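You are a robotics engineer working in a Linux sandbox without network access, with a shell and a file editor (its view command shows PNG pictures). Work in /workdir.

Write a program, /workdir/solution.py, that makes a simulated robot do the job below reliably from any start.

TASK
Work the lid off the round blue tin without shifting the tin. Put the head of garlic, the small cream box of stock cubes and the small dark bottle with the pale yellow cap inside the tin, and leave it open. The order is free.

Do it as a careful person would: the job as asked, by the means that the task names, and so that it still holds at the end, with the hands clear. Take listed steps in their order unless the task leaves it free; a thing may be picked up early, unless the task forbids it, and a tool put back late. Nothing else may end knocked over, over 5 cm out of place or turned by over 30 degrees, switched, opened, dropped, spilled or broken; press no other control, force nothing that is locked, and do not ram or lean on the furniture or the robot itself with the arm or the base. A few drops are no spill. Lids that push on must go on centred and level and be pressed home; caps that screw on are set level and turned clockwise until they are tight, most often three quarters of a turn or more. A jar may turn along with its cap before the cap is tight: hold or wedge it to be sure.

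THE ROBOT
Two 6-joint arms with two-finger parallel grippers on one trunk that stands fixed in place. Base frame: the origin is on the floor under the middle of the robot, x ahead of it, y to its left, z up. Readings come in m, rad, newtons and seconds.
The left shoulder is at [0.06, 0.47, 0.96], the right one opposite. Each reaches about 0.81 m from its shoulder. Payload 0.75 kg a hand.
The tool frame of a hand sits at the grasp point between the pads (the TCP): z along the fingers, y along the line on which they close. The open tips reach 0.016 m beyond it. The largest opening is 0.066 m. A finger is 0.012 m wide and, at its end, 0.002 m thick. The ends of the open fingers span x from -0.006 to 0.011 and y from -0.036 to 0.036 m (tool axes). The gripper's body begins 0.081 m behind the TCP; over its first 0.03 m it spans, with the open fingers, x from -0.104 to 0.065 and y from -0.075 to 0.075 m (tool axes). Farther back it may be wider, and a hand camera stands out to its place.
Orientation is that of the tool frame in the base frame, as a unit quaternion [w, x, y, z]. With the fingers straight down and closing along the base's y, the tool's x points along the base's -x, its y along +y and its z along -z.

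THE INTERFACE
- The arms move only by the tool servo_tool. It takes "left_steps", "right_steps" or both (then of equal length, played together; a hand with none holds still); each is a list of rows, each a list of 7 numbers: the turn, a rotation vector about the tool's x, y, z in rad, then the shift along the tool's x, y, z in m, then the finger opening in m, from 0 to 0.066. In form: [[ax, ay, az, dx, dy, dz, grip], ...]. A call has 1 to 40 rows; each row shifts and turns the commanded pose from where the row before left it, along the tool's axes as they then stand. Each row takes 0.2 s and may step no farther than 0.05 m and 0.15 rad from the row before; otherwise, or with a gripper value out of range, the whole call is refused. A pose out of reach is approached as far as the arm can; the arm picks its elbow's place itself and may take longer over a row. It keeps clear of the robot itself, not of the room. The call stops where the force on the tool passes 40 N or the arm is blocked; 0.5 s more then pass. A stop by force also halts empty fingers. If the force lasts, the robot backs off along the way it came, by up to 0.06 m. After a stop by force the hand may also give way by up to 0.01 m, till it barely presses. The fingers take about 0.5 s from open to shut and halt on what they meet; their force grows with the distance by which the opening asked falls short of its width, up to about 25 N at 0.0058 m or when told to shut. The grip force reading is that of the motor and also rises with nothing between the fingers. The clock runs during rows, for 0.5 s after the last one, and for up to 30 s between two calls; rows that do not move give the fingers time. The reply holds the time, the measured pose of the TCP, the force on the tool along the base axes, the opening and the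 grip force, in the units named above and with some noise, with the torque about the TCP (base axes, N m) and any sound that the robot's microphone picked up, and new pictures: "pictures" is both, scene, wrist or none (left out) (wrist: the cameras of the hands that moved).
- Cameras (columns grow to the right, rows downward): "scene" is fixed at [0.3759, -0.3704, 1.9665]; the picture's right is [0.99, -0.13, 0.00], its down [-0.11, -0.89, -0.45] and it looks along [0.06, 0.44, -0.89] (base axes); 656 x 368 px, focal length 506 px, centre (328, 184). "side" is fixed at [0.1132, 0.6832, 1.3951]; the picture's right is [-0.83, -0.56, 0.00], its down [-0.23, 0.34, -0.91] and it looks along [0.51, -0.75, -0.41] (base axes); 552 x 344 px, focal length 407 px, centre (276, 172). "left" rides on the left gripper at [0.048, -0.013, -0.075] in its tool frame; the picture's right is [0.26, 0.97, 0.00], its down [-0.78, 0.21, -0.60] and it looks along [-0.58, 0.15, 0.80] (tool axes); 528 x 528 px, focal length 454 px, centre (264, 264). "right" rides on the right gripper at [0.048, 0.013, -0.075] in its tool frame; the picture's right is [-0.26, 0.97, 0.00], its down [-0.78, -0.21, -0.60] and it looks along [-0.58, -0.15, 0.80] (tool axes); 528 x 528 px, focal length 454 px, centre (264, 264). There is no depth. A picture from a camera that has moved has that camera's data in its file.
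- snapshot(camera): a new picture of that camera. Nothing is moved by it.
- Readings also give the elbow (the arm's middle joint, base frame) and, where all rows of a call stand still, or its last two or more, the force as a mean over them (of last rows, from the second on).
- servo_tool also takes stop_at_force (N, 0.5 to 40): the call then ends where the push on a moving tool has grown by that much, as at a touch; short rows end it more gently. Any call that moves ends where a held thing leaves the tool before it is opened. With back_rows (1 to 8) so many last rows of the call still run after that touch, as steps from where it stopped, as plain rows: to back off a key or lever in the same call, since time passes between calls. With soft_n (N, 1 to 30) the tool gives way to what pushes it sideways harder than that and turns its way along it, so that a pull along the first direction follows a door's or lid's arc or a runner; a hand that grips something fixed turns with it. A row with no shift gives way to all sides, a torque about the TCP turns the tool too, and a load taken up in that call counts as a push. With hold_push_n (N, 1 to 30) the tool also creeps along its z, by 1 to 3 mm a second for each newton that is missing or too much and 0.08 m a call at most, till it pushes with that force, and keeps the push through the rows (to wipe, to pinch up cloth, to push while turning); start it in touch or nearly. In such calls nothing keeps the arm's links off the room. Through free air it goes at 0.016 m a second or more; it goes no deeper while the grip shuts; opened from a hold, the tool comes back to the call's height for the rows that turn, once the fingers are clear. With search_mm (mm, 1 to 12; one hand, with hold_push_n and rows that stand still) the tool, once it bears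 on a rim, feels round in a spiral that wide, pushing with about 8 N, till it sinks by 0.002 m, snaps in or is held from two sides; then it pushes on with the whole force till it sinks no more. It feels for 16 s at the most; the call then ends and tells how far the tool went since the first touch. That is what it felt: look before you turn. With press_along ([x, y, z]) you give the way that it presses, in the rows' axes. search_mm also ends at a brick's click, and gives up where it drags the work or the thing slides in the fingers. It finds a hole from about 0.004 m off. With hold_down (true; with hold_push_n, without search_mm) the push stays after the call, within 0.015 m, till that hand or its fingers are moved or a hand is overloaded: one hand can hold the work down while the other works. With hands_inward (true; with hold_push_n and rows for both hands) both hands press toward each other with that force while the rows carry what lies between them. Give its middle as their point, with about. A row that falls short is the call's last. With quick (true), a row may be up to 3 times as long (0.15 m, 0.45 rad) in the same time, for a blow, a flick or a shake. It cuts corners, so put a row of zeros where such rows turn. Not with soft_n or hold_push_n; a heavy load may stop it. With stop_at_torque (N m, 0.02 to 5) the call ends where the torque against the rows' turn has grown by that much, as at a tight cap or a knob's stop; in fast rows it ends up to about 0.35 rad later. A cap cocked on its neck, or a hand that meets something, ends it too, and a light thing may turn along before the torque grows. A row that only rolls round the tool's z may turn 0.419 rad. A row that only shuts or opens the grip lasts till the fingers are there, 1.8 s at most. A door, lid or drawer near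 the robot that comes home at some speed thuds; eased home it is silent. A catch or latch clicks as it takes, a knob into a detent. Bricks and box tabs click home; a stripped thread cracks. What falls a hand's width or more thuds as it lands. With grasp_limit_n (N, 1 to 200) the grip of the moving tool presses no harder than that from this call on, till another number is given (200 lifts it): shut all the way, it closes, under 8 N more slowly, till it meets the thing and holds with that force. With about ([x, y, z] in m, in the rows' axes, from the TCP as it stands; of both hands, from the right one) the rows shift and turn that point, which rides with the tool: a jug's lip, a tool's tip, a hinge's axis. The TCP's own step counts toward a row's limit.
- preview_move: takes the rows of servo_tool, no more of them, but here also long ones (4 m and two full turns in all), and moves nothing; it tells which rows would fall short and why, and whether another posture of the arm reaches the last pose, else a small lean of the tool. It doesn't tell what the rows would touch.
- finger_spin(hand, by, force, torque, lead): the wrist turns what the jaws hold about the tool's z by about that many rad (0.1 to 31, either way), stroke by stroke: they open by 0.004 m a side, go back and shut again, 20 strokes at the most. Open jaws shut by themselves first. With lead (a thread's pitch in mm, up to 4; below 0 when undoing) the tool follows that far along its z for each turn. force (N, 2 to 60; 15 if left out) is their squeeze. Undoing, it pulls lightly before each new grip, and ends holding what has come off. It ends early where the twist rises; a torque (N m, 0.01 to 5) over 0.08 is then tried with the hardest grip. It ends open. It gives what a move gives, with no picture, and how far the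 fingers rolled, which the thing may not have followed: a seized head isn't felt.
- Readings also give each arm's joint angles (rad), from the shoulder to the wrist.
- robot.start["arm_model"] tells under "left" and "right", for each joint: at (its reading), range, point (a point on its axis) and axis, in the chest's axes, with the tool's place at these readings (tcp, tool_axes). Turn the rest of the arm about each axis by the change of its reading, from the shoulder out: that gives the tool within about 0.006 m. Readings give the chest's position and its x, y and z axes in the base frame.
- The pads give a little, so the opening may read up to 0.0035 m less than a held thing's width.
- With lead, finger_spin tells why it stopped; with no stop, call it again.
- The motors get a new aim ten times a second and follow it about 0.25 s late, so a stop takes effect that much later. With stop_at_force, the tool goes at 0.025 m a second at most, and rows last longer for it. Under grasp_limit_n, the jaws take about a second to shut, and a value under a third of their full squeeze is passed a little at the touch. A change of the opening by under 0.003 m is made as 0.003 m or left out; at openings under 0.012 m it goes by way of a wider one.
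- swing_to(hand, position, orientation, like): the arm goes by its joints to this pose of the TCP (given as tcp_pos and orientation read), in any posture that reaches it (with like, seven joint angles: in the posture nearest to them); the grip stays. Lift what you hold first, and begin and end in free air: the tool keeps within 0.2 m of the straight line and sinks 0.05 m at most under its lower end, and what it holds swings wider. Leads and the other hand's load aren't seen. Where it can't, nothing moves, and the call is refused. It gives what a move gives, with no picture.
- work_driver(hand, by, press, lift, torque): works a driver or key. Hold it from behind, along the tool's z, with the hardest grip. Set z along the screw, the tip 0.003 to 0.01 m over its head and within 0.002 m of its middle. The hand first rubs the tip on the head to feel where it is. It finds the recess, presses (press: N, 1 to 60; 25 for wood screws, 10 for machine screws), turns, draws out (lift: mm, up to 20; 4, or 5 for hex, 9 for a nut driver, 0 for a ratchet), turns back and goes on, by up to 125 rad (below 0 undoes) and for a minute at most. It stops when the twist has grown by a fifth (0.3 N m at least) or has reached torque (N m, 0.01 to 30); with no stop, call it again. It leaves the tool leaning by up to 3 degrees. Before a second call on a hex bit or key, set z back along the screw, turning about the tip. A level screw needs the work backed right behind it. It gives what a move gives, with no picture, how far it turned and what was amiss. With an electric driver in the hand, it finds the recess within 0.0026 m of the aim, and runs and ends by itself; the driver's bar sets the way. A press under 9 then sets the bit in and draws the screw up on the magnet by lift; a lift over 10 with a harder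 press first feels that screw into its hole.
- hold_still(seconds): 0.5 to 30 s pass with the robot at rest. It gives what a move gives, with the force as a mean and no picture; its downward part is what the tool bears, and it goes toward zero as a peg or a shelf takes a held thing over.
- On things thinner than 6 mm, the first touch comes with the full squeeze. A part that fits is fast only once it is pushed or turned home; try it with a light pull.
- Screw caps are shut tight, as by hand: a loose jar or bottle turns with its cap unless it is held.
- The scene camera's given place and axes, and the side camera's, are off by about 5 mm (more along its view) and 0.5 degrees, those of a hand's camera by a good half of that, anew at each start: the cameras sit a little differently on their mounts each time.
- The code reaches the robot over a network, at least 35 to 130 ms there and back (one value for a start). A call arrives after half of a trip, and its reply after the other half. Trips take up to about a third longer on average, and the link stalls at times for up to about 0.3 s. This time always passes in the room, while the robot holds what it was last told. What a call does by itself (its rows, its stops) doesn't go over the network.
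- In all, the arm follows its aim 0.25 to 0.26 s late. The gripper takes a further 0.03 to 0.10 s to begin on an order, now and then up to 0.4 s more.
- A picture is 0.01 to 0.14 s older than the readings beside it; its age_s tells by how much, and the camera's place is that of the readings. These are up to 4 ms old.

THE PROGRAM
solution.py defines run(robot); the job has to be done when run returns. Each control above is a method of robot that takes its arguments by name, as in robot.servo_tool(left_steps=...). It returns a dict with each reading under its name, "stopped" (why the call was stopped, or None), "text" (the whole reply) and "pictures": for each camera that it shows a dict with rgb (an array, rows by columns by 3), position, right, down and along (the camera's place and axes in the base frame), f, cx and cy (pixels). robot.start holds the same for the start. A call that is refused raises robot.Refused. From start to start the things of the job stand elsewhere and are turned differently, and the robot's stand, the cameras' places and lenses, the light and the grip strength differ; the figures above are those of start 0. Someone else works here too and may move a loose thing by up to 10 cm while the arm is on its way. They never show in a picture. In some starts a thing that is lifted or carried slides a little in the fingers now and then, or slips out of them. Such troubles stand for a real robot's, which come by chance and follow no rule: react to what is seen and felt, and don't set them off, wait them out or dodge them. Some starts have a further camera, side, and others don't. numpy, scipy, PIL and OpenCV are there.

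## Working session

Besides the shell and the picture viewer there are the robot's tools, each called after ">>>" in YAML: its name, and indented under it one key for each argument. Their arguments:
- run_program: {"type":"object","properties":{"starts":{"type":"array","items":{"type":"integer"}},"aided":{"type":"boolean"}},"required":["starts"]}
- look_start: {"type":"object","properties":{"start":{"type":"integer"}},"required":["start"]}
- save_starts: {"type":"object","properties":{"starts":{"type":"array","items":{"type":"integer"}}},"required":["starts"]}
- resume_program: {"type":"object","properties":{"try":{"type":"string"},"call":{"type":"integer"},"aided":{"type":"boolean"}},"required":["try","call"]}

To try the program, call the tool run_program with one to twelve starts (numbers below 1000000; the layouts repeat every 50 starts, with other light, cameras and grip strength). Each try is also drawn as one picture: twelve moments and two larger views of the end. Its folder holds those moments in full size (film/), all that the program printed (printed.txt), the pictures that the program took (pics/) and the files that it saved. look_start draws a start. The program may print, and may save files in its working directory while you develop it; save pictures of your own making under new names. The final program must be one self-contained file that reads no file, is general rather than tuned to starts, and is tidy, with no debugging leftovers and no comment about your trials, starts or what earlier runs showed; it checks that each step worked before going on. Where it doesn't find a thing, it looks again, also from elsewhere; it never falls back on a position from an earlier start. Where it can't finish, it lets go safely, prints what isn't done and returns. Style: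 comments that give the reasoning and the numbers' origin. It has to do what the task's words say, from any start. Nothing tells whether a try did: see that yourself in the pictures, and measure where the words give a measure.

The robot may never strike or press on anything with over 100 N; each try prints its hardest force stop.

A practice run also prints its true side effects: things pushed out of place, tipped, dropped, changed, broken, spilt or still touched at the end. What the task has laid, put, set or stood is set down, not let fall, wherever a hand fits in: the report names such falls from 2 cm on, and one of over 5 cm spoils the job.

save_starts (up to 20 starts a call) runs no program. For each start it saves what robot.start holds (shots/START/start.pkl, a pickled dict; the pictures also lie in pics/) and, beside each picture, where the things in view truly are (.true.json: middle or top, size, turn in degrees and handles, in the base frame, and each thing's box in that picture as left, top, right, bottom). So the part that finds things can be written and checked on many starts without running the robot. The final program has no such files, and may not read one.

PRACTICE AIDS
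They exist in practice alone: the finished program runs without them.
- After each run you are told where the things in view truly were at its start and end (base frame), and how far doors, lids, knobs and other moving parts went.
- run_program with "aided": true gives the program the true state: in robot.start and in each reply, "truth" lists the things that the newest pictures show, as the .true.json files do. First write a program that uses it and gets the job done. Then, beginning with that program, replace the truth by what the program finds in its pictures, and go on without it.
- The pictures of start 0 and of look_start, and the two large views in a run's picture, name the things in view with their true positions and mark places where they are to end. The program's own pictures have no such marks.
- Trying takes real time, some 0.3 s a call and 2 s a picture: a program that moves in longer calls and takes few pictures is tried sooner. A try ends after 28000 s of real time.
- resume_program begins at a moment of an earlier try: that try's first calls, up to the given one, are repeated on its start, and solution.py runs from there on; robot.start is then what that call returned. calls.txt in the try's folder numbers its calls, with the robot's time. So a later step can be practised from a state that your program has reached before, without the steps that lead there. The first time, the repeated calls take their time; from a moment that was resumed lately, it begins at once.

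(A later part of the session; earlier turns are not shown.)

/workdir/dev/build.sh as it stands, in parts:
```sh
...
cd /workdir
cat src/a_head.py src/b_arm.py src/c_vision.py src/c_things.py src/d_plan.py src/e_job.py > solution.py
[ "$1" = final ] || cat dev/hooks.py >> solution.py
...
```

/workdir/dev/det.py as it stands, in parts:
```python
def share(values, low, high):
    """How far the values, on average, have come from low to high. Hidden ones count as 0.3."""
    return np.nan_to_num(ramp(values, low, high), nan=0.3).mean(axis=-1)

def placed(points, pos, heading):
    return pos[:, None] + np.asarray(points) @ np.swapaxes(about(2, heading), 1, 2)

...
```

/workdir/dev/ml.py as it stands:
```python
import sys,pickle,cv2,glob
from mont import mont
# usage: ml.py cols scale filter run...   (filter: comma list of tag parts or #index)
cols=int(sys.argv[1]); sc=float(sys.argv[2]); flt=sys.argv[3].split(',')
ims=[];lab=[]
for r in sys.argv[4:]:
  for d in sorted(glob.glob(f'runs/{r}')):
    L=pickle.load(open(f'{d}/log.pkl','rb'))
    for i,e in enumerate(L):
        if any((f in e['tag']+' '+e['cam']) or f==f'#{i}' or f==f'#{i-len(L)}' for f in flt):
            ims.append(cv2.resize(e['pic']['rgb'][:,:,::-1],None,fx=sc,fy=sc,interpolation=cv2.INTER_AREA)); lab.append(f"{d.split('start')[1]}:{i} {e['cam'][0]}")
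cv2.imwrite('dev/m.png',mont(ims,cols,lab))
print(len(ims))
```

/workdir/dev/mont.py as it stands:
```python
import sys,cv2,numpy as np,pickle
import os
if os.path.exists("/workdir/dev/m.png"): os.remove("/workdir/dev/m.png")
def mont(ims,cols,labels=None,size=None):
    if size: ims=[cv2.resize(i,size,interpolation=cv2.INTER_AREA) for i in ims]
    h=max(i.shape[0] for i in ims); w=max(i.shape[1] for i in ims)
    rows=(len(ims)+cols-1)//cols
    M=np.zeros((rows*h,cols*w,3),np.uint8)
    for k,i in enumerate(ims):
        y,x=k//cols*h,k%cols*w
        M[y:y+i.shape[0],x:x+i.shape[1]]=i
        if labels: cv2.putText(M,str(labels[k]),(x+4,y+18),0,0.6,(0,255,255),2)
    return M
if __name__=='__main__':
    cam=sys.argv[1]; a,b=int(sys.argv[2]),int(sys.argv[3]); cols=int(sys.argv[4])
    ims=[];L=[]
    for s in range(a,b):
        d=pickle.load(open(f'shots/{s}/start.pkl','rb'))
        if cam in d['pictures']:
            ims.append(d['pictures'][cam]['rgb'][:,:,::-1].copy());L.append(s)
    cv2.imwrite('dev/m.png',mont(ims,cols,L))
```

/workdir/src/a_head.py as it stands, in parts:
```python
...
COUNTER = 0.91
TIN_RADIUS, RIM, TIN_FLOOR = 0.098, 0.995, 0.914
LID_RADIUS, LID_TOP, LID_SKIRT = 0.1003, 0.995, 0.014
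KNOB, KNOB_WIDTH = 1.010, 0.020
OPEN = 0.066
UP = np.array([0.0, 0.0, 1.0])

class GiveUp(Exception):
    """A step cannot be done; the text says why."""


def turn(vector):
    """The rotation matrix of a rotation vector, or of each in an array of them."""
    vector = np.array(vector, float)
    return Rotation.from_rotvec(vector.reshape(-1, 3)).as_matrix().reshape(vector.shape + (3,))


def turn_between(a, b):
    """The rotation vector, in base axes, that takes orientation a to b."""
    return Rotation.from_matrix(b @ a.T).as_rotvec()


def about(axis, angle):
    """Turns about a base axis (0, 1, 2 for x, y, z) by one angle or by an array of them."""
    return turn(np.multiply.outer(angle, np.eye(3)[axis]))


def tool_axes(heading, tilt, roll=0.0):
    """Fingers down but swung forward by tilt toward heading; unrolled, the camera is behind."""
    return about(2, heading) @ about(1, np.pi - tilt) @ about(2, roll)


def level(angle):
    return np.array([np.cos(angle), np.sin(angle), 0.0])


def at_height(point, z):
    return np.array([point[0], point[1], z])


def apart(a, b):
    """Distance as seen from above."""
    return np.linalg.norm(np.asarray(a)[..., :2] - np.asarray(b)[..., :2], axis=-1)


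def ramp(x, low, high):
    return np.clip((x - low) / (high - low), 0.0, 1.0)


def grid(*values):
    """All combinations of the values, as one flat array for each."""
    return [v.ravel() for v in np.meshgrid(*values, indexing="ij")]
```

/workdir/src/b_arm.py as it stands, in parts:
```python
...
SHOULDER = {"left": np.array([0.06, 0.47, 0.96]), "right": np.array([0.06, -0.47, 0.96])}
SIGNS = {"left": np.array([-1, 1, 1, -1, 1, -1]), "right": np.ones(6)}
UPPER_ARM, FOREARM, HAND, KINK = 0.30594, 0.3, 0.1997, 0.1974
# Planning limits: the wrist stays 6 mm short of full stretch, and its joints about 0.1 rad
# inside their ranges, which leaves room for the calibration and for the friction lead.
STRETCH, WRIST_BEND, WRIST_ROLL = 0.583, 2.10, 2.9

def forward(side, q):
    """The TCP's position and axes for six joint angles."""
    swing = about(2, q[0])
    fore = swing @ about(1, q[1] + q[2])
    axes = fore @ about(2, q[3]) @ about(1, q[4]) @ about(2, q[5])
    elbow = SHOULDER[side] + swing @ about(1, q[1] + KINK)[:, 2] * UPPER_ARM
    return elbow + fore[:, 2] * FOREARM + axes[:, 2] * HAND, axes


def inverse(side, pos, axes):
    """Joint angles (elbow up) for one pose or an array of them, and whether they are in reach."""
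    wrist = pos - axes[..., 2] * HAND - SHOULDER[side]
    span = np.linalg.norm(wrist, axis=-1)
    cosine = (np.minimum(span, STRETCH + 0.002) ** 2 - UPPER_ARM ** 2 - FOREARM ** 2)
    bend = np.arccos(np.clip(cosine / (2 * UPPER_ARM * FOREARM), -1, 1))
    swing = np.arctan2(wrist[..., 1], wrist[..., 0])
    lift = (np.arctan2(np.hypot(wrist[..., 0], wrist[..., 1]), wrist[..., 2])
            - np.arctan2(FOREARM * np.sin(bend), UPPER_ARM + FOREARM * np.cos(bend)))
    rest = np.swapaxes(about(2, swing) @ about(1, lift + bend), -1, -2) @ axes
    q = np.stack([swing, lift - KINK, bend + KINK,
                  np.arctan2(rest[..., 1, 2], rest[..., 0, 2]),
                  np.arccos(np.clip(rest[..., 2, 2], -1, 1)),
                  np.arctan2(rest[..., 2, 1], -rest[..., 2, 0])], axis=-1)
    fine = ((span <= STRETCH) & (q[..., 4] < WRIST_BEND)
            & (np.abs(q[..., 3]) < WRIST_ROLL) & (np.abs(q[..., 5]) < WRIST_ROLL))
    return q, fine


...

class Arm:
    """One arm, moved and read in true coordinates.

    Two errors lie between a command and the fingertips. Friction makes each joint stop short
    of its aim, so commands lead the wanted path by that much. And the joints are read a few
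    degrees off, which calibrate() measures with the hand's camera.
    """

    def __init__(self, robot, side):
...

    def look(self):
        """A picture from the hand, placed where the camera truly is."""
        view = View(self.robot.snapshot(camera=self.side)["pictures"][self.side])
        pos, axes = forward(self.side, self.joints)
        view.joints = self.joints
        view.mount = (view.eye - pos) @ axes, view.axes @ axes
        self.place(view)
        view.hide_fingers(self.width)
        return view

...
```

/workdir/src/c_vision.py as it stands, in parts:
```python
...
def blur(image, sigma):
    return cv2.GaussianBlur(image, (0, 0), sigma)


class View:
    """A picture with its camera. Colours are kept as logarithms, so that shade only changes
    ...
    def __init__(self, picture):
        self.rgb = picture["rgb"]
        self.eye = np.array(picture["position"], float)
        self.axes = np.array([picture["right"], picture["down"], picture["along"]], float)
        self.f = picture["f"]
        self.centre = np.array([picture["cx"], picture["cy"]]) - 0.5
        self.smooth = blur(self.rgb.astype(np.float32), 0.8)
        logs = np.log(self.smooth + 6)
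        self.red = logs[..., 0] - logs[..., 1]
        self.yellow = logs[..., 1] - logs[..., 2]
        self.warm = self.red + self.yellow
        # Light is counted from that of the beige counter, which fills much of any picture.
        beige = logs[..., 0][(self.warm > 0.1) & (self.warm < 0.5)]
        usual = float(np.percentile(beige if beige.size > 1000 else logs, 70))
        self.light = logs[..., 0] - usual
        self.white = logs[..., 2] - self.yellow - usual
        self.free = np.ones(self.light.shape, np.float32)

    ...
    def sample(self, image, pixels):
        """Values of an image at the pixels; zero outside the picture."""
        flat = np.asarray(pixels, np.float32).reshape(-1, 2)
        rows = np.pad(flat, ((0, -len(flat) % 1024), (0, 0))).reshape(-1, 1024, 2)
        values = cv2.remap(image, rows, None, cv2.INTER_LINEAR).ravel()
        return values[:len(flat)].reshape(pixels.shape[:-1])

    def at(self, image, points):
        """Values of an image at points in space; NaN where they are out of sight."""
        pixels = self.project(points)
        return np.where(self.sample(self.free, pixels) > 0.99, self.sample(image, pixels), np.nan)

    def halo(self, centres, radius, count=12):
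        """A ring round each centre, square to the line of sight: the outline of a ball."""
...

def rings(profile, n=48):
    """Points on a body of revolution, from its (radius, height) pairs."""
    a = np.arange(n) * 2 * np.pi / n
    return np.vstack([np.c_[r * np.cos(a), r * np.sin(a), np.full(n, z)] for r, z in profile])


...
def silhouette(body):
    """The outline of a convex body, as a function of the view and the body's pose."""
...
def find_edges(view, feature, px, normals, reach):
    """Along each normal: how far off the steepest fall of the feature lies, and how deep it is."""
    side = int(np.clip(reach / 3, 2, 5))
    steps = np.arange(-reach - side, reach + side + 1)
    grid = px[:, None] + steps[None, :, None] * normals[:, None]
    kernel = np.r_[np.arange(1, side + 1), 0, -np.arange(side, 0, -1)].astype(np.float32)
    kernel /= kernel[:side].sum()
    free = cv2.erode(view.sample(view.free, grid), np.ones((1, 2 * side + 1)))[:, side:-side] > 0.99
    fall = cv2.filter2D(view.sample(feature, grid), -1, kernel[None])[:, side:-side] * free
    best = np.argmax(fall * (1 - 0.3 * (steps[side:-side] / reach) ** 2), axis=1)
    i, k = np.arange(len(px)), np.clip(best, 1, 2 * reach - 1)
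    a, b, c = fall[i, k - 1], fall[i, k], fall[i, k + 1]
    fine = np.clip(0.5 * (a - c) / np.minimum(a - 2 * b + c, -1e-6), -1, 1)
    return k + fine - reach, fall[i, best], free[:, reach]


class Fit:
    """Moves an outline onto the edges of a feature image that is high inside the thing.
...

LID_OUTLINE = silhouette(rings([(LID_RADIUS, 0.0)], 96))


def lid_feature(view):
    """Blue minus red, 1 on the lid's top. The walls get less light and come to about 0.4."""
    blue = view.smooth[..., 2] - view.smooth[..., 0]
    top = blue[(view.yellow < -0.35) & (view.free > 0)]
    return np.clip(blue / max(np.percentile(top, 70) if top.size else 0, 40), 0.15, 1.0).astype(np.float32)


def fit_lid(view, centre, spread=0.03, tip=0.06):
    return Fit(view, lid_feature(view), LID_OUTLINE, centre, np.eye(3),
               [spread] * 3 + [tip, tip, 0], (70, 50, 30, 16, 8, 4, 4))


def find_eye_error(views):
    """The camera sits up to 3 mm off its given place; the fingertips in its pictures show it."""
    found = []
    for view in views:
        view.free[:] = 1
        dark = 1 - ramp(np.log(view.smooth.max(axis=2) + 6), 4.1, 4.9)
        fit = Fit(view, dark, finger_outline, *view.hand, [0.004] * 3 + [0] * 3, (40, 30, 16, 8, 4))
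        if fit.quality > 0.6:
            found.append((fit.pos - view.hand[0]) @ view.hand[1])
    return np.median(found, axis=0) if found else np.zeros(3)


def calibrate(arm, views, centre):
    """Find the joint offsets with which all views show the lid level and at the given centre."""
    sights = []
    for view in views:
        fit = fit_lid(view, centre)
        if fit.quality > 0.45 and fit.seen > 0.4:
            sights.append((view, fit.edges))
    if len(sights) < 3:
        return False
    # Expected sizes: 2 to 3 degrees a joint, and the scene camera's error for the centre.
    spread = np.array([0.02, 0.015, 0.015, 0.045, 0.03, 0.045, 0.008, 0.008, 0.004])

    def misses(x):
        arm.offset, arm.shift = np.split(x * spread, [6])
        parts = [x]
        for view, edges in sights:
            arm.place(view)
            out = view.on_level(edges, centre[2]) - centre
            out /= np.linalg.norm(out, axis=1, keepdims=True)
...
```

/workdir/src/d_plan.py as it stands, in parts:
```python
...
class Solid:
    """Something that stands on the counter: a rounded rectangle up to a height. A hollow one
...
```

View /workdir/dev/m.png

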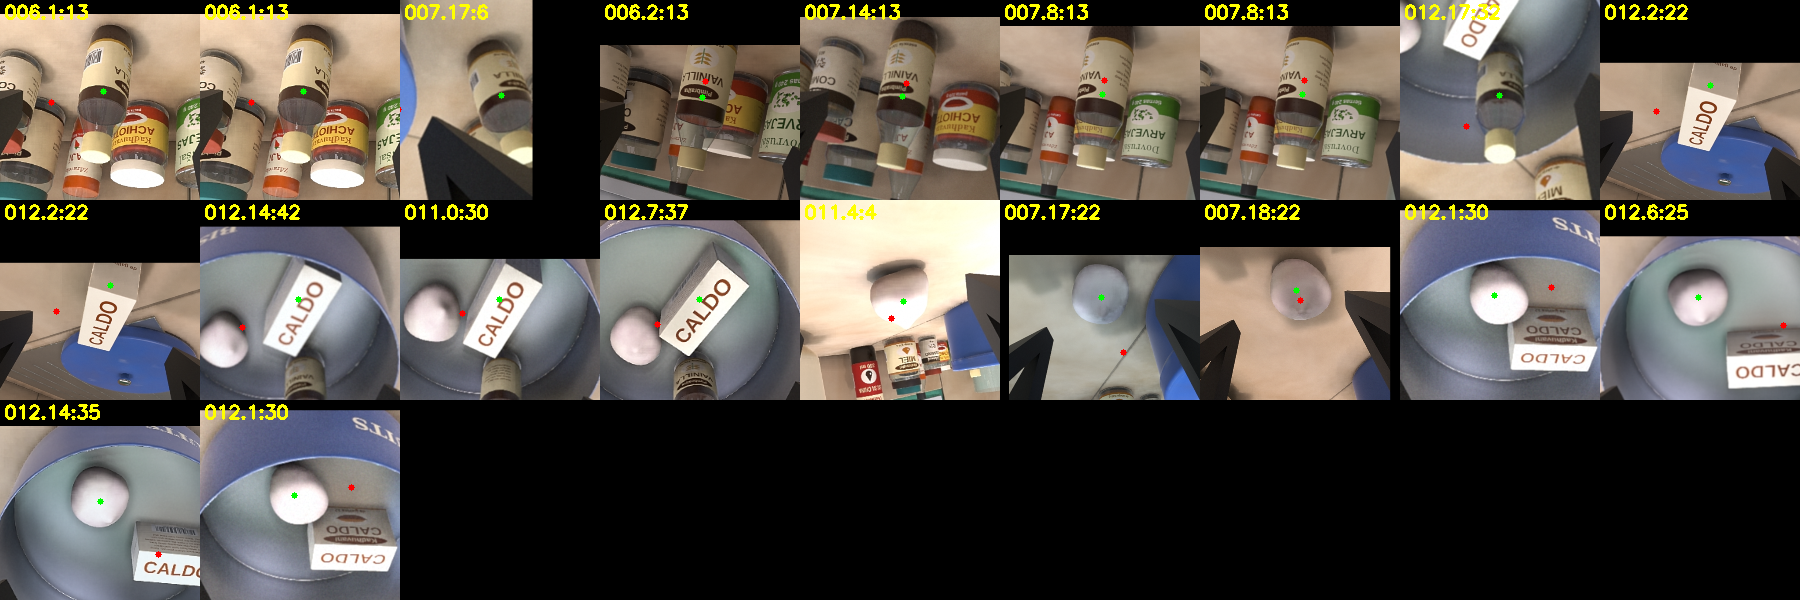

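```bash
cd /workdir && cp solution.py dev/aided_old.py && cat > solution.py <<'E'
import numpy as np
def show(tag,r): print(tag,np.round(r['right_tcp_pos'],3),np.round(r['right_joint angles'],2),r['stopped'],'|',[l for l in r['text'].split('\n') if not l.startswith(('left_','right_','chest','clock','truth','{','['))][:3])
def run(robot):
    show('start',robot.hold_still(seconds=0.5))
    show('out',robot.servo_tool(right_steps=[[0,0,0,-0.04,0,0,0.066]]*10))
    show('back',robot.servo_tool(right_steps=[[0,0,0,0.04,0,0,0.066]]*5))
    show('roll',robot.servo_tool(right_steps=[[0,0,0.14,0,0,0,0.066]]*30))
    show('unroll',robot.servo_tool(right_steps=[[0,0,-0.14,0,0,0,0.066]]*10))
E
```

```text
(no output)
```

>>> run_program:
  starts: [0]
  aided: true

```text
start 0: the program ran to its end; ended at 12 s after 5 calls; force stops 0; side effects: none; picture: runs/015_start0/film.png
truly, at the start (base frame, m): biscuit tin middle [0.49, 0.03, 0.952], turned -90.0 degrees; bottle of vanilla essence middle [0.748, 0.17, 0.965], turned 18.0 degrees; head of garlic middle [0.371, -0.126, 0.933], turned 113.0 degrees; box of stock cubes middle [0.407, 0.257, 0.935], turned -114.0 degrees; lid middle [0.49, 0.03, 0.998], turned -90.0 degrees; rice cooker lever middle [0.533, -0.362, 0.974], slid to -0.0 (shut 0.0, open 0.016); rice cooker lid middle [0.69, -0.34, 1.135], turned -90.0 degrees; rice cooker pot middle [0.69, -0.34, 1.033], turned -90.0 degrees; rice cooker middle [0.684, -0.341, 1.005], turned -82.0 degrees
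truly, at the end (base frame, m): biscuit tin middle [0.49, 0.03, 0.952], turned -90.0 degrees; bottle of vanilla essence middle [0.748, 0.17, 0.965], turned 18.0 degrees; head of garlic middle [0.371, -0.126, 0.933], turned 113.0 degrees; box of stock cubes middle [0.407, 0.257, 0.935], turned -114.0 degrees; rice cooker lever middle [0.533, -0.362, 0.974], slid to -0.0 (shut 0.0, open 0.016); lid middle [0.49, 0.03, 0.998], turned -90.0 degrees; rice cooker lid middle [0.69, -0.34, 1.135], turned -90.0 degrees; rice cooker pot middle [0.69, -0.34, 1.033], turned -90.0 degrees; rice cooker middle [0.684, -0.341, 1.005], turned -82.0 degrees
truly, parts that move: rice cooker lever slides from 0 (shut) to 16 (open) mm: -0 at the start, -0 to -0 on the way, -0 at the end; fourth counter drawer slides from 0 (shut) to 370 (open) mm: 0 at the start, 0 to 0 on the way, 0 at the end
start [ 0.3   -0.47   1.158] [ 0.   -0.34  0.    1.58  0.    1.9   0.  ] None | []
out [ 0.513 -0.469  1.154] [0.   0.56 0.   0.4  0.   2.2  0.  ] None | ['right hand out of reach, approached as far as the arm can: row 6 (row 6: joint 5 at its end (1 is at the shoulder); short by 0.03 m and 0.0 rad)', "right joints allow a turn about the tool's z of: [2.967, -2.967]"]
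back [ 0.313 -0.471  1.157] [-0.   -0.3   0.    1.56  0.    1.89 -0.  ] None | ["right joints allow a turn about the tool's z of: [2.967, -2.967]"]
roll [ 0.312 -0.472  1.157] [-0.01 -0.3   0.    1.56  0.    1.89  3.05] None | ['right hand out of reach, approached as far as the arm can: row 23 (row 23: joint 6 at its end (1 is at the shoulder); short by 0.002 m and 0.14 rad)', "right joints allow a turn about the tool's z of: [0.0, -6.109]"]
unroll [ 0.312 -0.473  1.157] [-0.02 -0.3   0.    1.56  0.01  1.89  1.66] None | ["right joints allow a turn about the tool's z of: [1.396, -4.712]"]
```

```bash
cd /workdir && python dev/ml.py 6 0.5 '#10,#5' '012_start[1236]' '012_start1[27]' '011_start[04]' '012_start9'
```

```text
18
```

View /workdir/dev/m.png

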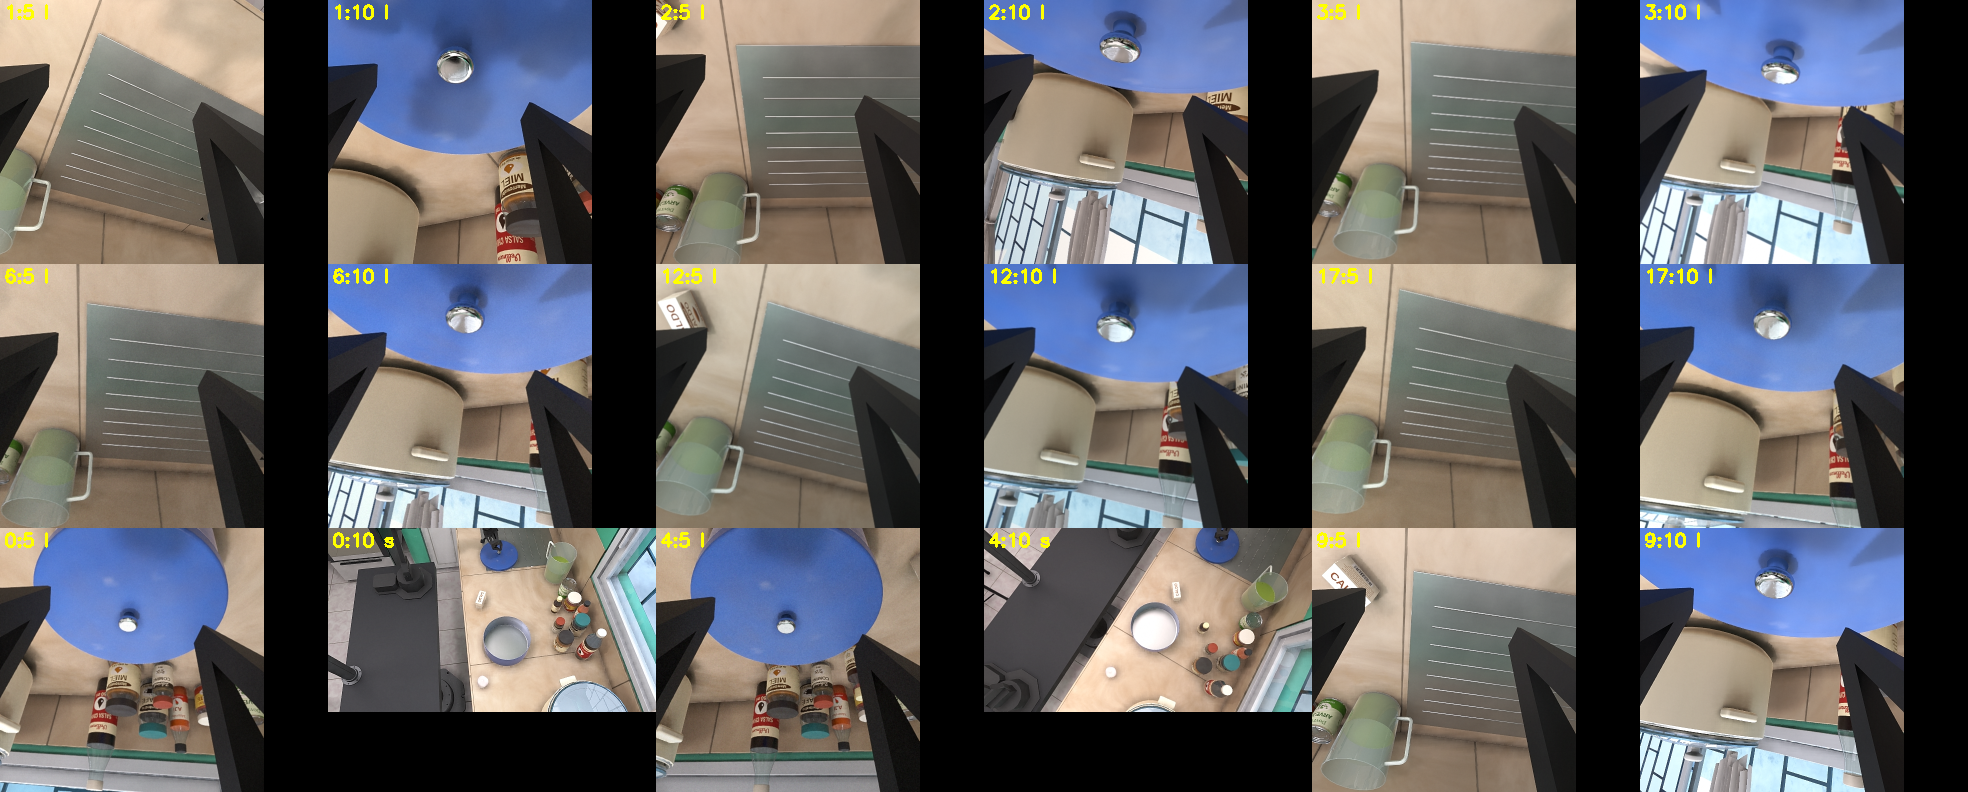

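```bash
cd /workdir && mkdir -p dev/old && cp src/*.py dev/old/ && python - <<'E'
s=open('src/a_head.py').read()
s=s.replace('''KNOB, KNOB_WIDTH = 1.010, 0.020
''','''KNOB_HEIGHT = 0.015
''')
s=s.replace('''class GiveUp(Exception):
    """A step cannot be done; the text says why."""
''','''class Trouble(Exception):
    """A step did not work; the text says what was seen or felt."""
''')
open('src/a_head.py','w').write(s)

s=open('src/b_arm.py').read()
a=s.index('# Planning limits'); b=s.index('def forward')
s=s[:a]+'''# The wrist's joints stay about 0.1 rad inside their ranges, which leaves room for the
# calibration and for the friction lead.
WRIST_BEND, WRIST_ROLL = 2.10, 2.9
# How far the wrist may get from the shoulder, and what that adds to a plan's cost. Toward
# full stretch (0.606) the joints' friction alone reads as nearly the 40 N that stop a move.
STRETCHES = ((0.580, 0.0), (0.590, 2.0), (0.597, 5.0))


'''+s[b:]
s=s.replace('''def inverse(side, pos, axes):
    """Joint angles (elbow up) for one pose or an array of them, and whether they are in reach."""''','''def inverse(side, pos, axes):
    """Joint angles (elbow up) and the wrist's distance, for one pose or an array of them."""''')
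s=s.replace("cosine = (np.minimum(span, STRETCH + 0.002) ** 2 - UPPER_ARM ** 2 - FOREARM ** 2)","cosine = np.minimum(span, 0.602) ** 2 - UPPER_ARM ** 2 - FOREARM ** 2")
a=s.index('    fine = ((span <= STRETCH)'); b=s.index('class Arm:')
s=s[:a]+'''    return q, span


def between(a, b, step, angle, roll=0.0):
    """Poses from a (left out) to b. The wrist goes straight, so it stays within reach. Of
    the turn, roll is made about the tool's own z and the rest by the shortest way."""
    swing = turn_between(a[1], b[1] @ about(2, -roll))
    wrist_a, wrist_b = a[0] - a[1][:, 2] * HAND, b[0] - b[1][:, 2] * HAND
    whole = np.linalg.norm(swing + roll * a[1][:, 2])
    n = int(np.ceil(max(np.linalg.norm(b[0] - a[0]) / step, whole / angle, 1e-6)))
    part = np.arange(1, n + 1) / n
    axes = turn(part[:, None] * swing) @ a[1] @ about(2, part * roll)
    return list(zip(wrist_a + part[:, None] * (wrist_b - wrist_a) + axes[..., 2] * HAND, axes))


class Reach:
    """What an arm gets at, with its wrist no farther from the shoulder than stretch."""

    def __init__(self, arm, stretch=STRETCHES[0][0]):
        self.side, self.shift, self.stretch = arm.side, arm.shift, stretch
        self.shoulder = SHOULDER[arm.side] + arm.shift

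    def heading(self, point):
        d = point - self.shoulder
        return np.arctan2(d[..., 1], d[..., 0])

    def covers(self, pos, axes):
        q, span = inverse(self.side, pos - self.shift, axes)
        return ((span <= self.stretch) & (q[..., 4] < WRIST_BEND)
                & (np.abs(q[..., [3, 5]]) < WRIST_ROLL).all(axis=-1))

    def lean(self, pos, axes):
        """Bring poses into reach by swinging the fingers away from the shoulder."""
        pos, axes = np.broadcast_arrays(np.asarray(pos)[..., None], axes)
        pos, axes = pos[..., 0], axes.copy()
        out = np.cross(pos - self.shoulder, UP)
        out /= np.linalg.norm(out, axis=-1, keepdims=True)
        flat_pos, flat_out, flat = pos.reshape(-1, 3), out.reshape(-1, 3), axes.reshape(-1, 3, 3)
        left = np.arange(len(flat))
        for _ in range(30):
            left = left[~self.covers(flat_pos[left], flat[left])]
            if not len(left):
                break
            flat[left] = turn(0.03 * flat_out[left]) @ flat[left]
        return pos, axes

    def pull_in(self, pos, axes):
        """Bring poses into reach by moving them level toward the shoulder, then by leaning."""
        wrist = pos - axes[..., 2] * HAND - self.shoulder
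        allowed = np.sqrt(np.maximum((self.stretch - 0.001) ** 2 - wrist[..., 2:] ** 2, 0.01))
        excess = 1 - allowed / np.linalg.norm(wrist[..., :2], axis=-1, keepdims=True)
        return self.lean(pos - np.maximum(excess, 0) * wrist * [1, 1, 0], axes)


class Arm:
    """One arm, moved and read in true coordinates.

    Two errors lie between a command and the fingertips. Friction makes each joint stop short
    of its aim, so commands lead the wanted path by that much. And the joints are read a few
    degrees off, which calibrate() measures with the hand's camera.
    """

    def __init__(self, robot, side):
        self.robot, self.side = robot, side
        self.offset, self.shift, self.eye_error = np.zeros(6), np.zeros(3), np.zeros(3)
        self.opening, self.heard = OPEN, ""
        self.take(robot.start)
        self.start_anew()

    def take(self, reply):
        self.joints = np.delete(reply[self.side + "_joint angles"], 2) * SIGNS[self.side]
        self.width = reply[self.side + "_width"]
        lines = reply.get("text", "").splitlines()
        self.heard += " ".join(line for line in lines if line.startswith("heard"))

    def start_anew(self):
        """After a stop or a swing the robot's commanded pose is the measured one."""
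        self.aim = forward(self.side, self.joints)
        self.way, self.trim = np.zeros(6), np.zeros(6)

    def pose(self):
        pos, axes = forward(self.side, self.joints + self.offset)
        return pos + self.shift, axes

    def solve(self, pos, axes):
        """The joint readings at which the hand truly has this pose."""
        return inverse(self.side, pos - self.shift, axes)[0] - self.offset

    def lag(self, q, way):
        """Where the joints rest relative to their aim after moving the given ways (rad).

        Both parts were measured by moving each joint to and fro; the shoulder's grow with
        the reach, as its load does.
        """
        far = apart(forward(self.side, q)[0], SHOULDER[self.side]) - 0.36
        sag = np.array([0, 2 + 50 * far, 1 - 15 * far, 0, 2 + 15 * far, 0])
        friction = np.array([2.5, 15.5 + 21 * far, 8.5, 4, 4.5, 3])
        return (sag - way * friction) / 1000

    def rows(self, path):
        """The rows that take the hand along the path; the aim moves on with them."""
        rows, q = [], self.joints
        for pose in path:
            goal = self.solve(*pose)
            goal[4] = min(goal[4], WRIST_BEND + 0.07)
            # A joint that has under 3 mrad to go is led only in part, so it does not hunt.
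            self.way = np.clip(self.way + (goal - q) / 0.003, -1, 1)
            q = goal
            pos, axes = forward(self.side, q - self.lag(q, self.way))
            aim = pos - self.trim[:3], turn(-self.trim[3:]) @ axes
            for pos, axes in between(self.aim, aim, 0.045, 0.14):
                rows.append([*(self.aim[1].T @ turn_between(self.aim[1], axes)).tolist(),
                             *(self.aim[1].T @ (pos - self.aim[0])).tolist(), self.opening])
                self.aim = pos, axes
        return rows + [[0.0] * 6 + [self.opening]]

    def send(self, rows, **options):
        """Play the rows. False after a force stop that stretch explains; Trouble after others."""
        for k in range(0, len(rows), 40):
            reply = self.robot.servo_tool(**{self.side + "_steps": rows[k:k + 40]}, **options)
            self.take(reply)
            stop = reply["stopped"] or ("out of reach" if "out of reach" in reply["text"] else "")
            if stop:
                self.start_anew()
                if "force" in stop and inverse(self.side, *self.aim)[1] > 0.555:
                    return False
                raise Trouble(f"the {self.side} arm stopped: {stop.split(';')[0]}")
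        return True

    def follow(self, poses, step=0.03):
        """Go through the poses, by at most step (m) a row."""
        path = [self.pose()]
        for pose in poses:
            roll = self.solve(*pose)[5] - self.solve(*path[-1])[5]
            path += between(path[-1], pose, step, 0.1, roll)
        for _ in range(4):
            if self.send(self.rows(path[1:] or path)):
                return
            pos, axes = self.pose()
            off = [np.linalg.norm(p - pos) + 0.1 * np.linalg.norm(a - axes) for p, a in path]
            path = path[np.argmin(off):]
        raise Trouble(f"the {self.side} arm keeps being stopped by force")

    def settle(self, pose, across=0.0015, up=0.0025):
        """Take out what is left of the error, in free air. Up and down the shoulder's friction
        is large, and steps under 2.5 mm do not move it. Free moves end within 1 cm, so a hand
        that stays higher than that rests on something and must not be pushed on."""
        for _ in range(2):
            miss = self.pose()[0] - pose[0]
            if miss[2] > 0.012 or (np.linalg.norm(miss[:2]) < across and abs(miss[2]) < up):
                break
            led = forward(self.side, self.joints - self.lag(self.joints, self.way))
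            trim = np.r_[led[0] - self.aim[0], turn_between(self.aim[1], led[1])]
            self.trim = np.clip(trim, -0.02, 0.02)
            self.follow([pose])
        return self.pose()[0] - pose[0]

    def grip(self, opening, **options):
        self.opening = float(np.clip(opening, 0.0, OPEN))
        for _ in range(3):
            if self.send([[0.0] * 6 + [self.opening]] * 2, **options):
                break

    def holds(self):
        """The thinnest thing of the job is 2 cm across, so empty jaws shut much farther."""
        return self.opening == 0 and self.width > 0.012

    def swing(self, pos, axes):
        """Go by the joints to a pose as it is read, and into the posture that inverse() has."""
        x, y, z, w = Rotation.from_matrix(axes).as_quat()
        like = np.insert(inverse(self.side, pos, axes)[0] * SIGNS[self.side], 2, 0.0)
        self.take(self.robot.swing_to(hand=self.side, position=pos.tolist(),
                                      orientation=[w, x, y, z], like=like.tolist()))
        self.start_anew()

'''+s[s.index('    def look(self):'):]
open('src/b_arm.py','w').write(s)

s=open('src/c_vision.py').read()
s=s.replace("self.white = logs[..., 2] - self.yellow - usual","self.white = logs[..., 2] - np.abs(self.yellow) - usual")
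s=s.replace('''def rings(profile''','''def share(values, low, high):
    """How far the values have come from low to high, on average. Hidden ones count as 0.3."""
    return np.nan_to_num(ramp(values, low, high), nan=0.3).mean(axis=-1)


def rings(profile''')
s=s.replace('''    grid = px[:, None] + steps[None, :, None] * normals[:, None]''','''    lines = px[:, None] + steps[None, :, None] * normals[:, None]''')
s=s.replace('''    free = cv2.erode(view.sample(view.free, grid), np.ones((1, 2 * side + 1)))[:, side:-side] > 0.99
    fall = cv2.filter2D(view.sample(feature, grid), -1, kernel[None])[:, side:-side] * free''','''    free = cv2.erode(view.sample(view.free, lines), np.ones((1, len(kernel))))[:, side:-side] > 0.99
    fall = cv2.filter2D(view.sample(feature, lines), -1, kernel[None])[:, side:-side] * free''')
a=s.index('LID_OUTLINE ='); b=s.index('def find_eye_error')
s=s[:a]+'''LID_OUTLINE = silhouette(rings([(LID_RADIUS, 0.0)], 96))
TIN_OUTLINE = silhouette(rings([(TIN_RADIUS, 0.0), (TIN_RADIUS, COUNTER - RIM)], 96))


def reaches_for(view, centre, distance):
    """Search widths in pixels, from what the distance makes at the centre down to a few."""
    first = distance * view.f / np.linalg.norm(centre - view.eye)
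    return np.geomspace(np.clip(first, 6, 70), 4, 6).round().astype(int).tolist() + [4]


def fit_lid(view, centre, spread=0.03, rise=0.03, tip=0.06):
    """The edge of the lid's top. The walls get less light and are under half as blue."""
    blue = view.smooth[..., 2] - view.smooth[..., 0]
    top = blue[(view.yellow < -0.35) & (view.free > 0)]
    feature = np.clip(blue / max(np.percentile(top, 70) if top.size else 0, 40), 0.15, 1.0)
    return Fit(view, feature.astype(np.float32), LID_OUTLINE, centre, np.eye(3),
               [spread, spread, rise, tip, tip, 0], reaches_for(view, centre, 1.4 * spread))


def fit_tin(view, centre):
    """The open tin's outline: blue outside and grey inside, it is colder than the counter."""
    return Fit(view, ramp(view.warm, 0.2, -0.1), TIN_OUTLINE, centre, np.eye(3),
               [0.01, 0.01, 0, 0, 0, 0], reaches_for(view, centre, 0.02))


def blueness(view, centres):
    """How much of a lid-sized disc round each centre has the lid's deep blue."""
    disc = np.asarray(centres)[..., None, :] + rings([(0.03, 0), (0.06, 0), (0.085, 0)], 12)
    return share(-view.at(view.yellow, disc), 0.25, 0.4)


def find_lid(view, z):
    """The middle of the lid's top, taken to lie at height z; None if it is not in view."""
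    x, y = grid(np.arange(0.25, 0.85, 0.01), np.arange(-0.7, 0.8, 0.01))
    centres = np.c_[x, y, np.full(len(x), z)]
    score = blueness(view, centres)
    if score.max() < 0.7:
        return None
    middle = centres[score > score.max() - 0.02].mean(axis=0)
    fit = fit_lid(view, middle, spread=0.02, rise=0.0, tip=0.0)
    return fit.pos if fit.quality > 0.4 else middle


def bare(view, points):
    """Whether the picture shows plain counter or steel at the points: no deep colour or dark."""
    plain = ((view.light > -1.3) & (np.abs(view.red - 0.04) < 0.16)
             & (np.abs(view.yellow - 0.07) < 0.18))
    return view.at(blur(plain.astype(np.float32), 2), points) > 0.5


'''+s[b:]
s=s.replace("0.045, 0.03, 0.045, 0.008, 0.008, 0.004]","0.045, 0.03, 0.045, 0.012, 0.012, 0.004]")
open('src/c_vision.py','w').write(s)
E
cat > src/c_things.py <<'E'
# -------------------------------------------------------------------------------- the things

def placed(points, pos, heading):
    """Where points of a body lie, for each of an array of places and headings."""
    return pos[:, None] + np.asarray(points) @ np.swapaxes(about(2, heading), 1, 2)


def coloured(view, points, yellow, red, leeway):
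    """Whether the points are well lit and have these tints, give or take a camera's cast."""
    off = np.abs(view.at(view.yellow, points) - yellow) + np.abs(view.at(view.red, points) - red)
    return share(off, leeway + 0.15, leeway) * share(view.at(view.light, points), -1.1, -0.7)


def on_counter(view, ring):
    """1 where most of the ring is beige counter, down to 0.5 where none of it is."""
    beige = np.minimum(view.at(view.warm, ring), 0.2 * view.at(view.light, ring) + 0.25)
    return 0.5 + 0.5 * ramp(share(beige, 0.02, 0.1), 0.2, 0.7)


class Thing:
    """A thing in one of the ways that it can rest: how it looks, and how it is taken.

    match() scores places from 0 to 1 by comparing the picture just inside and just outside the
    outline that the thing would have there. grasps() lists poses of the hand with their costs.
    Its colours are those of the pictures, in the logarithms of View.
    """

    headings = (0.0,)                   # turns that match() has to be tried with
    depths = ((0.0, 0.0),)              # how much deeper the fingers may go, each with its cost
    tips, tip_cost = (0.0,), 0.0        # how far it may be tipped when set down (rad)
    asides = np.arange(-0.4, 0.41, 0.2)  # how far the hand may be turned in the tin (rad)
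    hovers = (0.0,)                     # how far short of the floor, where the hand won't fit
    slot_cost, crowding = 15.0, 10.0    # costs a metre: off its slot, and toward the jars

    def __init__(self, pos, heading=0.0, score=0.0):
        self.pos, self.heading, self.score = np.array(pos, float), heading, score
        self.weight = np.zeros((2, 2))

    def merge(self, seen, view):
        """Take a sighting in. Across the view it is good to about a hundredth of the distance;
        along it, an error in the camera's height counts the more the flatter the view is."""
        line = seen.pos - view.eye
        ahead = line[:2] / (np.linalg.norm(line[:2]) + 1e-9)
        across = 0.01 * np.linalg.norm(line)
        along = across + 0.005 * np.linalg.norm(line[:2]) / abs(line[2])
        weight = np.eye(2) / across ** 2 + np.outer(ahead, ahead) * (along ** -2 - across ** -2)
        self.weight += weight
        self.pos[:2] += np.linalg.solve(self.weight, weight @ (seen.pos - self.pos)[:2])
        self.heading = seen.heading

    def solid(self):
        return Solid(self.pos, self.radius, self.pos[2] + self.height)

    def held(self, pos, axes):
        """Its middle and its hull in the axes of a hand that shuts on it; the jaws centre it."""
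        middle = ((self.pos - pos) @ axes) * [1, 0, 1]
        return middle, middle + self.hull @ about(2, self.heading).T @ axes


class Knob(Thing):
    """The lid's chrome knob. The lid's top is what it stands on."""

    height, width, squeeze, release = KNOB_HEIGHT, 0.020, 200, 0.05

    @classmethod
    def match(cls, view, pos, heading, inside):
        inner, outer = (view.at(view.yellow, view.halo(pos + 0.002 * UP, r)) for r in (0.006, 0.014))
        return share(inner - outer, 0.1, 0.35)


class Garlic(Thing):
    height, radius, width, squeeze, release = 0.023, 0.025, 0.046, 14, 0.057
    hull = rings([(0.01, -0.023), (0.02, -0.016), (0.024, -0.004), (0.02, 0.009), (0.004, 0.023)], 10)
    openings, depths = ((OPEN, 0.0),), ((0.004, 0.0), (0.0, 1.0))
    slot, tilts = np.radians(240), np.arange(0.2, 0.95, 0.1)
    tips, tip_cost, hovers = np.arange(0.1, -0.55, -0.05), 0.5, (0.0, 0.005, 0.01, 0.015)

    @classmethod
    def match(cls, view, pos, heading, inside):
        """A plain pinkish ball: less yellow than the counter, redder and lighter than the tin."""
        core, inner, outer = (view.halo(pos, r) for r in (0.008, 0.0175, 0.028))

        def fall(image, a=inner, b=outer):
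            return view.at(image, a) - view.at(image, b)

        if inside:
            edge = 0.5 * fall(view.red) + 0.2 * np.clip(fall(view.light), -0.3, 0.3)
        else:
            edge = 0.25 * np.clip(fall(view.light), 0.0, 0.2) - fall(view.yellow)
        uneven = np.abs(fall(view.warm, core, inner)) + 0.12 * np.abs(fall(view.light, core, inner))
        score = share(edge, 0.015, 0.07) * share(uneven, 0.13, 0.055)
        score *= coloured(view, core, 0.02, 0.05, 0.15)
        return score if inside else score * on_counter(view, view.halo(pos, 0.042))

    def grasps(self, reach, tilt, depth):
        """Round its widest part, from any side."""
        aside, roll = grid(np.arange(-0.9, 0.91, 0.15), np.arange(-1.2, 1.21, 0.4))
        axes = tool_axes(reach.heading(self.pos) + aside, tilt, roll)
        pos = self.pos - 0.002 * UP - axes @ [0.002, 0, 0.009 - depth]
        return pos, axes, 0.5 * aside ** 2 + roll ** 2


class Bar(Thing):
    """A thing that is longer than it is wide, and is taken across from above."""

    tilts = np.arange(0.0, 0.85, 0.1)
    tips, tip_cost, hovers = (0.0, -0.07, 0.07, -0.14, 0.14), 5.0, (0.0, 0.005, 0.01, 0.015)

    def __init_subclass__(cls):
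        cls.half = np.array(cls.half)
        cls.width, cls.height = 2 * cls.half[1], cls.half[2]
        cls.hull = np.array(grid([-1, -0.5, 0, 0.5, 1], [-1, 1], [-1, 0, 1])).T * cls.half
        # The jaws open less, at a cost, where a finger has to get in beside the tin.
        cls.openings = [(min(cls.width + spare, OPEN), cost)
                        for spare, cost in ((0.028, 0.0), (0.018, 1.0), (0.012, 3.0))]
        cls.release = min(cls.width + 0.012, OPEN)

    def solid(self):
        return Solid(self.pos, 0.0, self.pos[2] + self.height, self.half[:2], self.heading)

    def grasps(self, reach, tilt, depth):
        flip, sway, ahead = grid([0, np.pi], np.arange(-0.4, 0.41, 0.05), [0, 0.008, -0.008, 0.016])
        heading = self.heading + flip
        axes = about(2, heading) @ about(0, sway) @ tool_axes(0.0, tilt)
        point = (self.pos + about(2, self.heading) @ self.handle() - depth * UP
                 + ahead[:, None] * about(2, heading)[..., 0])
        aside = 1 - np.cos(heading - reach.heading(self.pos))
        return point - axes @ [0.002, 0, 0.007], axes, 8 * np.abs(sway) + aside + 20 * np.abs(ahead)


class Box(Bar):
    half = 0.035, 0.015, 0.025
    headings = np.arange(0, np.pi, np.pi / 12)
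    squeeze, depths = 12, ((0.008, 0.0), (0.0, 1.5))
    slot, slot_cost = np.radians(115), 40.0

    def handle(self):
        return (self.height - 0.008) * UP

    @classmethod
    def match(cls, view, pos, heading, inside):
        """The top face: a white oblong, with letters along its middle."""
        edge = np.array([[x, y, 1] for x in (-0.8, -0.4, 0, 0.4, 0.8) for y in (-1, 1)]
                        + [[x, y, 1] for x in (-1, 1) for y in (-0.6, 0, 0.6)])
        inner, outer, far = (placed(edge * cls.half + out * np.trunc(edge) * [1, 1, 0], pos, heading)
                             for out in (-0.0035, 0.0035, 0.02))
        fall = view.at(view.white, inner) - view.at(view.white, outer)
        middle = placed([[x, 0, 1] * cls.half for x in np.linspace(-0.6, 0.6, 12)], pos, heading)
        letters = share(np.abs(np.diff(view.at(view.white, middle))), 0.02, 0.1)
        score = share(fall, 0.02, 0.2) * (0.7 + 0.3 * ramp(letters, 0.05, 0.4))
        score *= coloured(view, inner, 0.06, 0.05, 0.2)
        return score if inside else score * on_counter(view, far)


class FlatBox(Box):
    half = 0.035, 0.025, 0.015
    depths = ((0.002, 0.0),)


class TallBox(Box):
    half = 0.025, 0.015, 0.035


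class Bottle(Thing):
    """Upright it is taken by its cap, which stays above the tin's rim when it is set down."""

    height, radius, width, squeeze, release = 0.055, 0.019, 0.021, 200, 0.042
    hull = rings([(0.019, z) for z in (-0.055, -0.035, -0.012, 0.015)] + [(0.0105, 0.055)], 10)
    openings = ((0.048, 0.0),)
    slot, tilts, crowding = 0.0, np.arange(0.3, 1.4, 0.05), 60.0
    tips, tip_cost = (0.0, -0.05, 0.05), 20.0

    @classmethod
    def match(cls, view, pos, heading, inside):
        """A pale yellow cap over dark contents; close by and aslant also the label's edges."""
        cap, contents = pos + 0.049 * UP, pos + 0.018 * UP
        inner, outer = view.halo(cap, 0.0075), view.halo(cap, 0.015)
        capness = view.light + 1.5 * np.minimum(view.yellow, 0.4) - 2 * np.abs(view.red - 0.07)
        score = share(view.at(capness, inner) - view.at(capness, outer), 0.05, 0.3)
        score *= coloured(view, inner, 0.25, 0.07, 0.33)
        dark = view.at(view.light, view.halo(contents, 0.013))
        score *= ramp(share(view.at(view.light, inner) - dark, 0.3, 0.7), 0.1, 0.6)
        around = view.at(view.light, view.halo(contents, 0.025))
        score *= 0.4 + 0.6 * ramp(share(around - dark, 0.1, 0.5), 0.1, 0.6)

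        toward = view.eye - pos
        facing = np.arctan2(toward[:, 1], toward[:, 0])

        def band(z):
            arc = [0.019 * level(a) + z * UP for a in np.linspace(-0.8, 0.8, 7)]
            return view.at(view.light, placed(arc, pos, facing))

        label = share(band(0.006) - band(0.014), 0.1, 0.6)
        if not inside:
            label = (label + share(band(-0.032) - band(-0.042), 0.1, 0.6)) / 2
        shown = ramp(apart(view.eye, pos) / np.abs(toward[:, 2]), 0.25, 0.6) * (toward[:, 2] < 0.5)
        return score * (1 - 0.5 * shown * ramp(label, 0.7, 0.1))

    def grasps(self, reach, tilt, depth):
        aside = np.arange(-0.8, 0.81, 0.1)
        axes = tool_axes(reach.heading(self.pos) + aside, tilt)
        return self.pos + 0.046 * UP - axes @ [0.002, 0, 0.002], axes, 0.5 * aside ** 2


class LyingBottle(Bar):
    """The bottle after a fall. It is taken round its label and laid into the tin."""

    half = 0.055, 0.019, 0.019
    headings = np.arange(0, 2 * np.pi, np.pi / 12)
    squeeze, slot, slot_cost = 200, 0.0, 5.0
    asides = np.arange(-1.4, 1.41, 0.2)

    def handle(self):
        return np.array([-0.012, 0.0, 0.002])

    @classmethod
    def match(cls, view, pos, heading, inside):
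        """From foot to cap: dark, light label, dark, and the pale yellow cap."""
        def across(x, z, y=(-0.008, -0.003, 0.003, 0.008)):
            return placed([[x, side, z] for side in y], pos, heading)

        def light(*where):
            return view.at(view.light, across(*where))

        foot, band = light(-0.045, 0.017), light(0.015, 0.017)
        beside = (-0.028, -0.025, 0.025, 0.028)
        stripes = np.hstack([light(-0.032, 0.017) - foot, light(0.005, 0.017) - band,
                             light(-0.045, 0.0, beside) - foot, light(0.015, 0.0, beside) - band])
        cap = across(0.049, 0.007, (-0.005, -0.002, 0.002, 0.005))
        return (share(stripes, 0.15, 0.6) * share(view.at(view.light, cap) - band, 0.3, 0.7)
                * coloured(view, cap, 0.3, 0.07, 0.25))


# The box needs the most room and goes first. The bottle stands above the rim and goes last.
KINDS = {"box of stock cubes": (Box, FlatBox, TallBox),
         "head of garlic": (Garlic,),
         "small bottle": (Bottle, LyingBottle)}


def search(view, shape, around, radius, floor=COUNTER, count=4):
    """The places within radius that look most like the shape, best first."""
    inside = floor == TIN_FLOOR
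    steps = np.arange(-radius, radius + 1e-6, 0.005 if radius > 0.02 else 0.003)
    dx, dy = grid(steps, steps)
    pos = at_height(around, floor + shape.height) + np.c_[dx, dy, 0 * dx]
    # Only what lies before the robot and within 0.8 m of a shoulder can be fetched.
    near = np.minimum(*(apart(pos, shoulder) for shoulder in SHOULDER.values())) < 0.8
    pos = pos[(np.hypot(dx, dy) <= radius) & (pos[:, 0] > 0.22) & near]
    if not len(pos):
        return []
    scores = np.array([shape.match(view, pos, np.full(len(pos), heading), inside)
                       for heading in shape.headings])
    left, found = scores.max(axis=0), []
    fine = np.arange(-0.006, 0.0061, 0.0015)
    dx, dy, twist = grid(fine, fine, np.arange(-0.2, 0.21, 0.05) if len(scores) > 1 else [0.0])
    while len(found) < count and left.max() > 0.15:
        k = np.argmax(left)
        middle, heading = pos[k], shape.headings[np.argmax(scores[:, k])]
        left[apart(pos, middle) < 0.03] = 0
        # The score is flat within a few millimetres of the true place: take that flat's middle.
        for _ in range(2):
            trial = middle + np.c_[dx, dy, 0 * dx]
            score = shape.match(view, trial, heading + twist, inside)
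            weight = np.exp((score - score.max()) / 0.04)
            middle = np.average(trial, axis=0, weights=weight)
            heading += np.average(twist, weights=weight)
        found.append(shape(middle, heading, score.max()))
    return sorted(found, key=lambda thing: -thing.score)


def find(view, name, around, radius, least, floor=COUNTER):
    """Sightings of a thing that score at least so much, in any way of resting, best first."""
    usual, *fallen = KINDS[name]
    found = search(view, usual, around, radius, floor)
    if not found or found[0].score < 0.9:
        for shape in fallen:
            for thing in search(view, shape, around, radius, floor):
                thing.score -= 0.05
                found.append(thing)
    return sorted((thing for thing in found if thing.score >= least), key=lambda t: -t.score)


E
```

```text
(no output)
```

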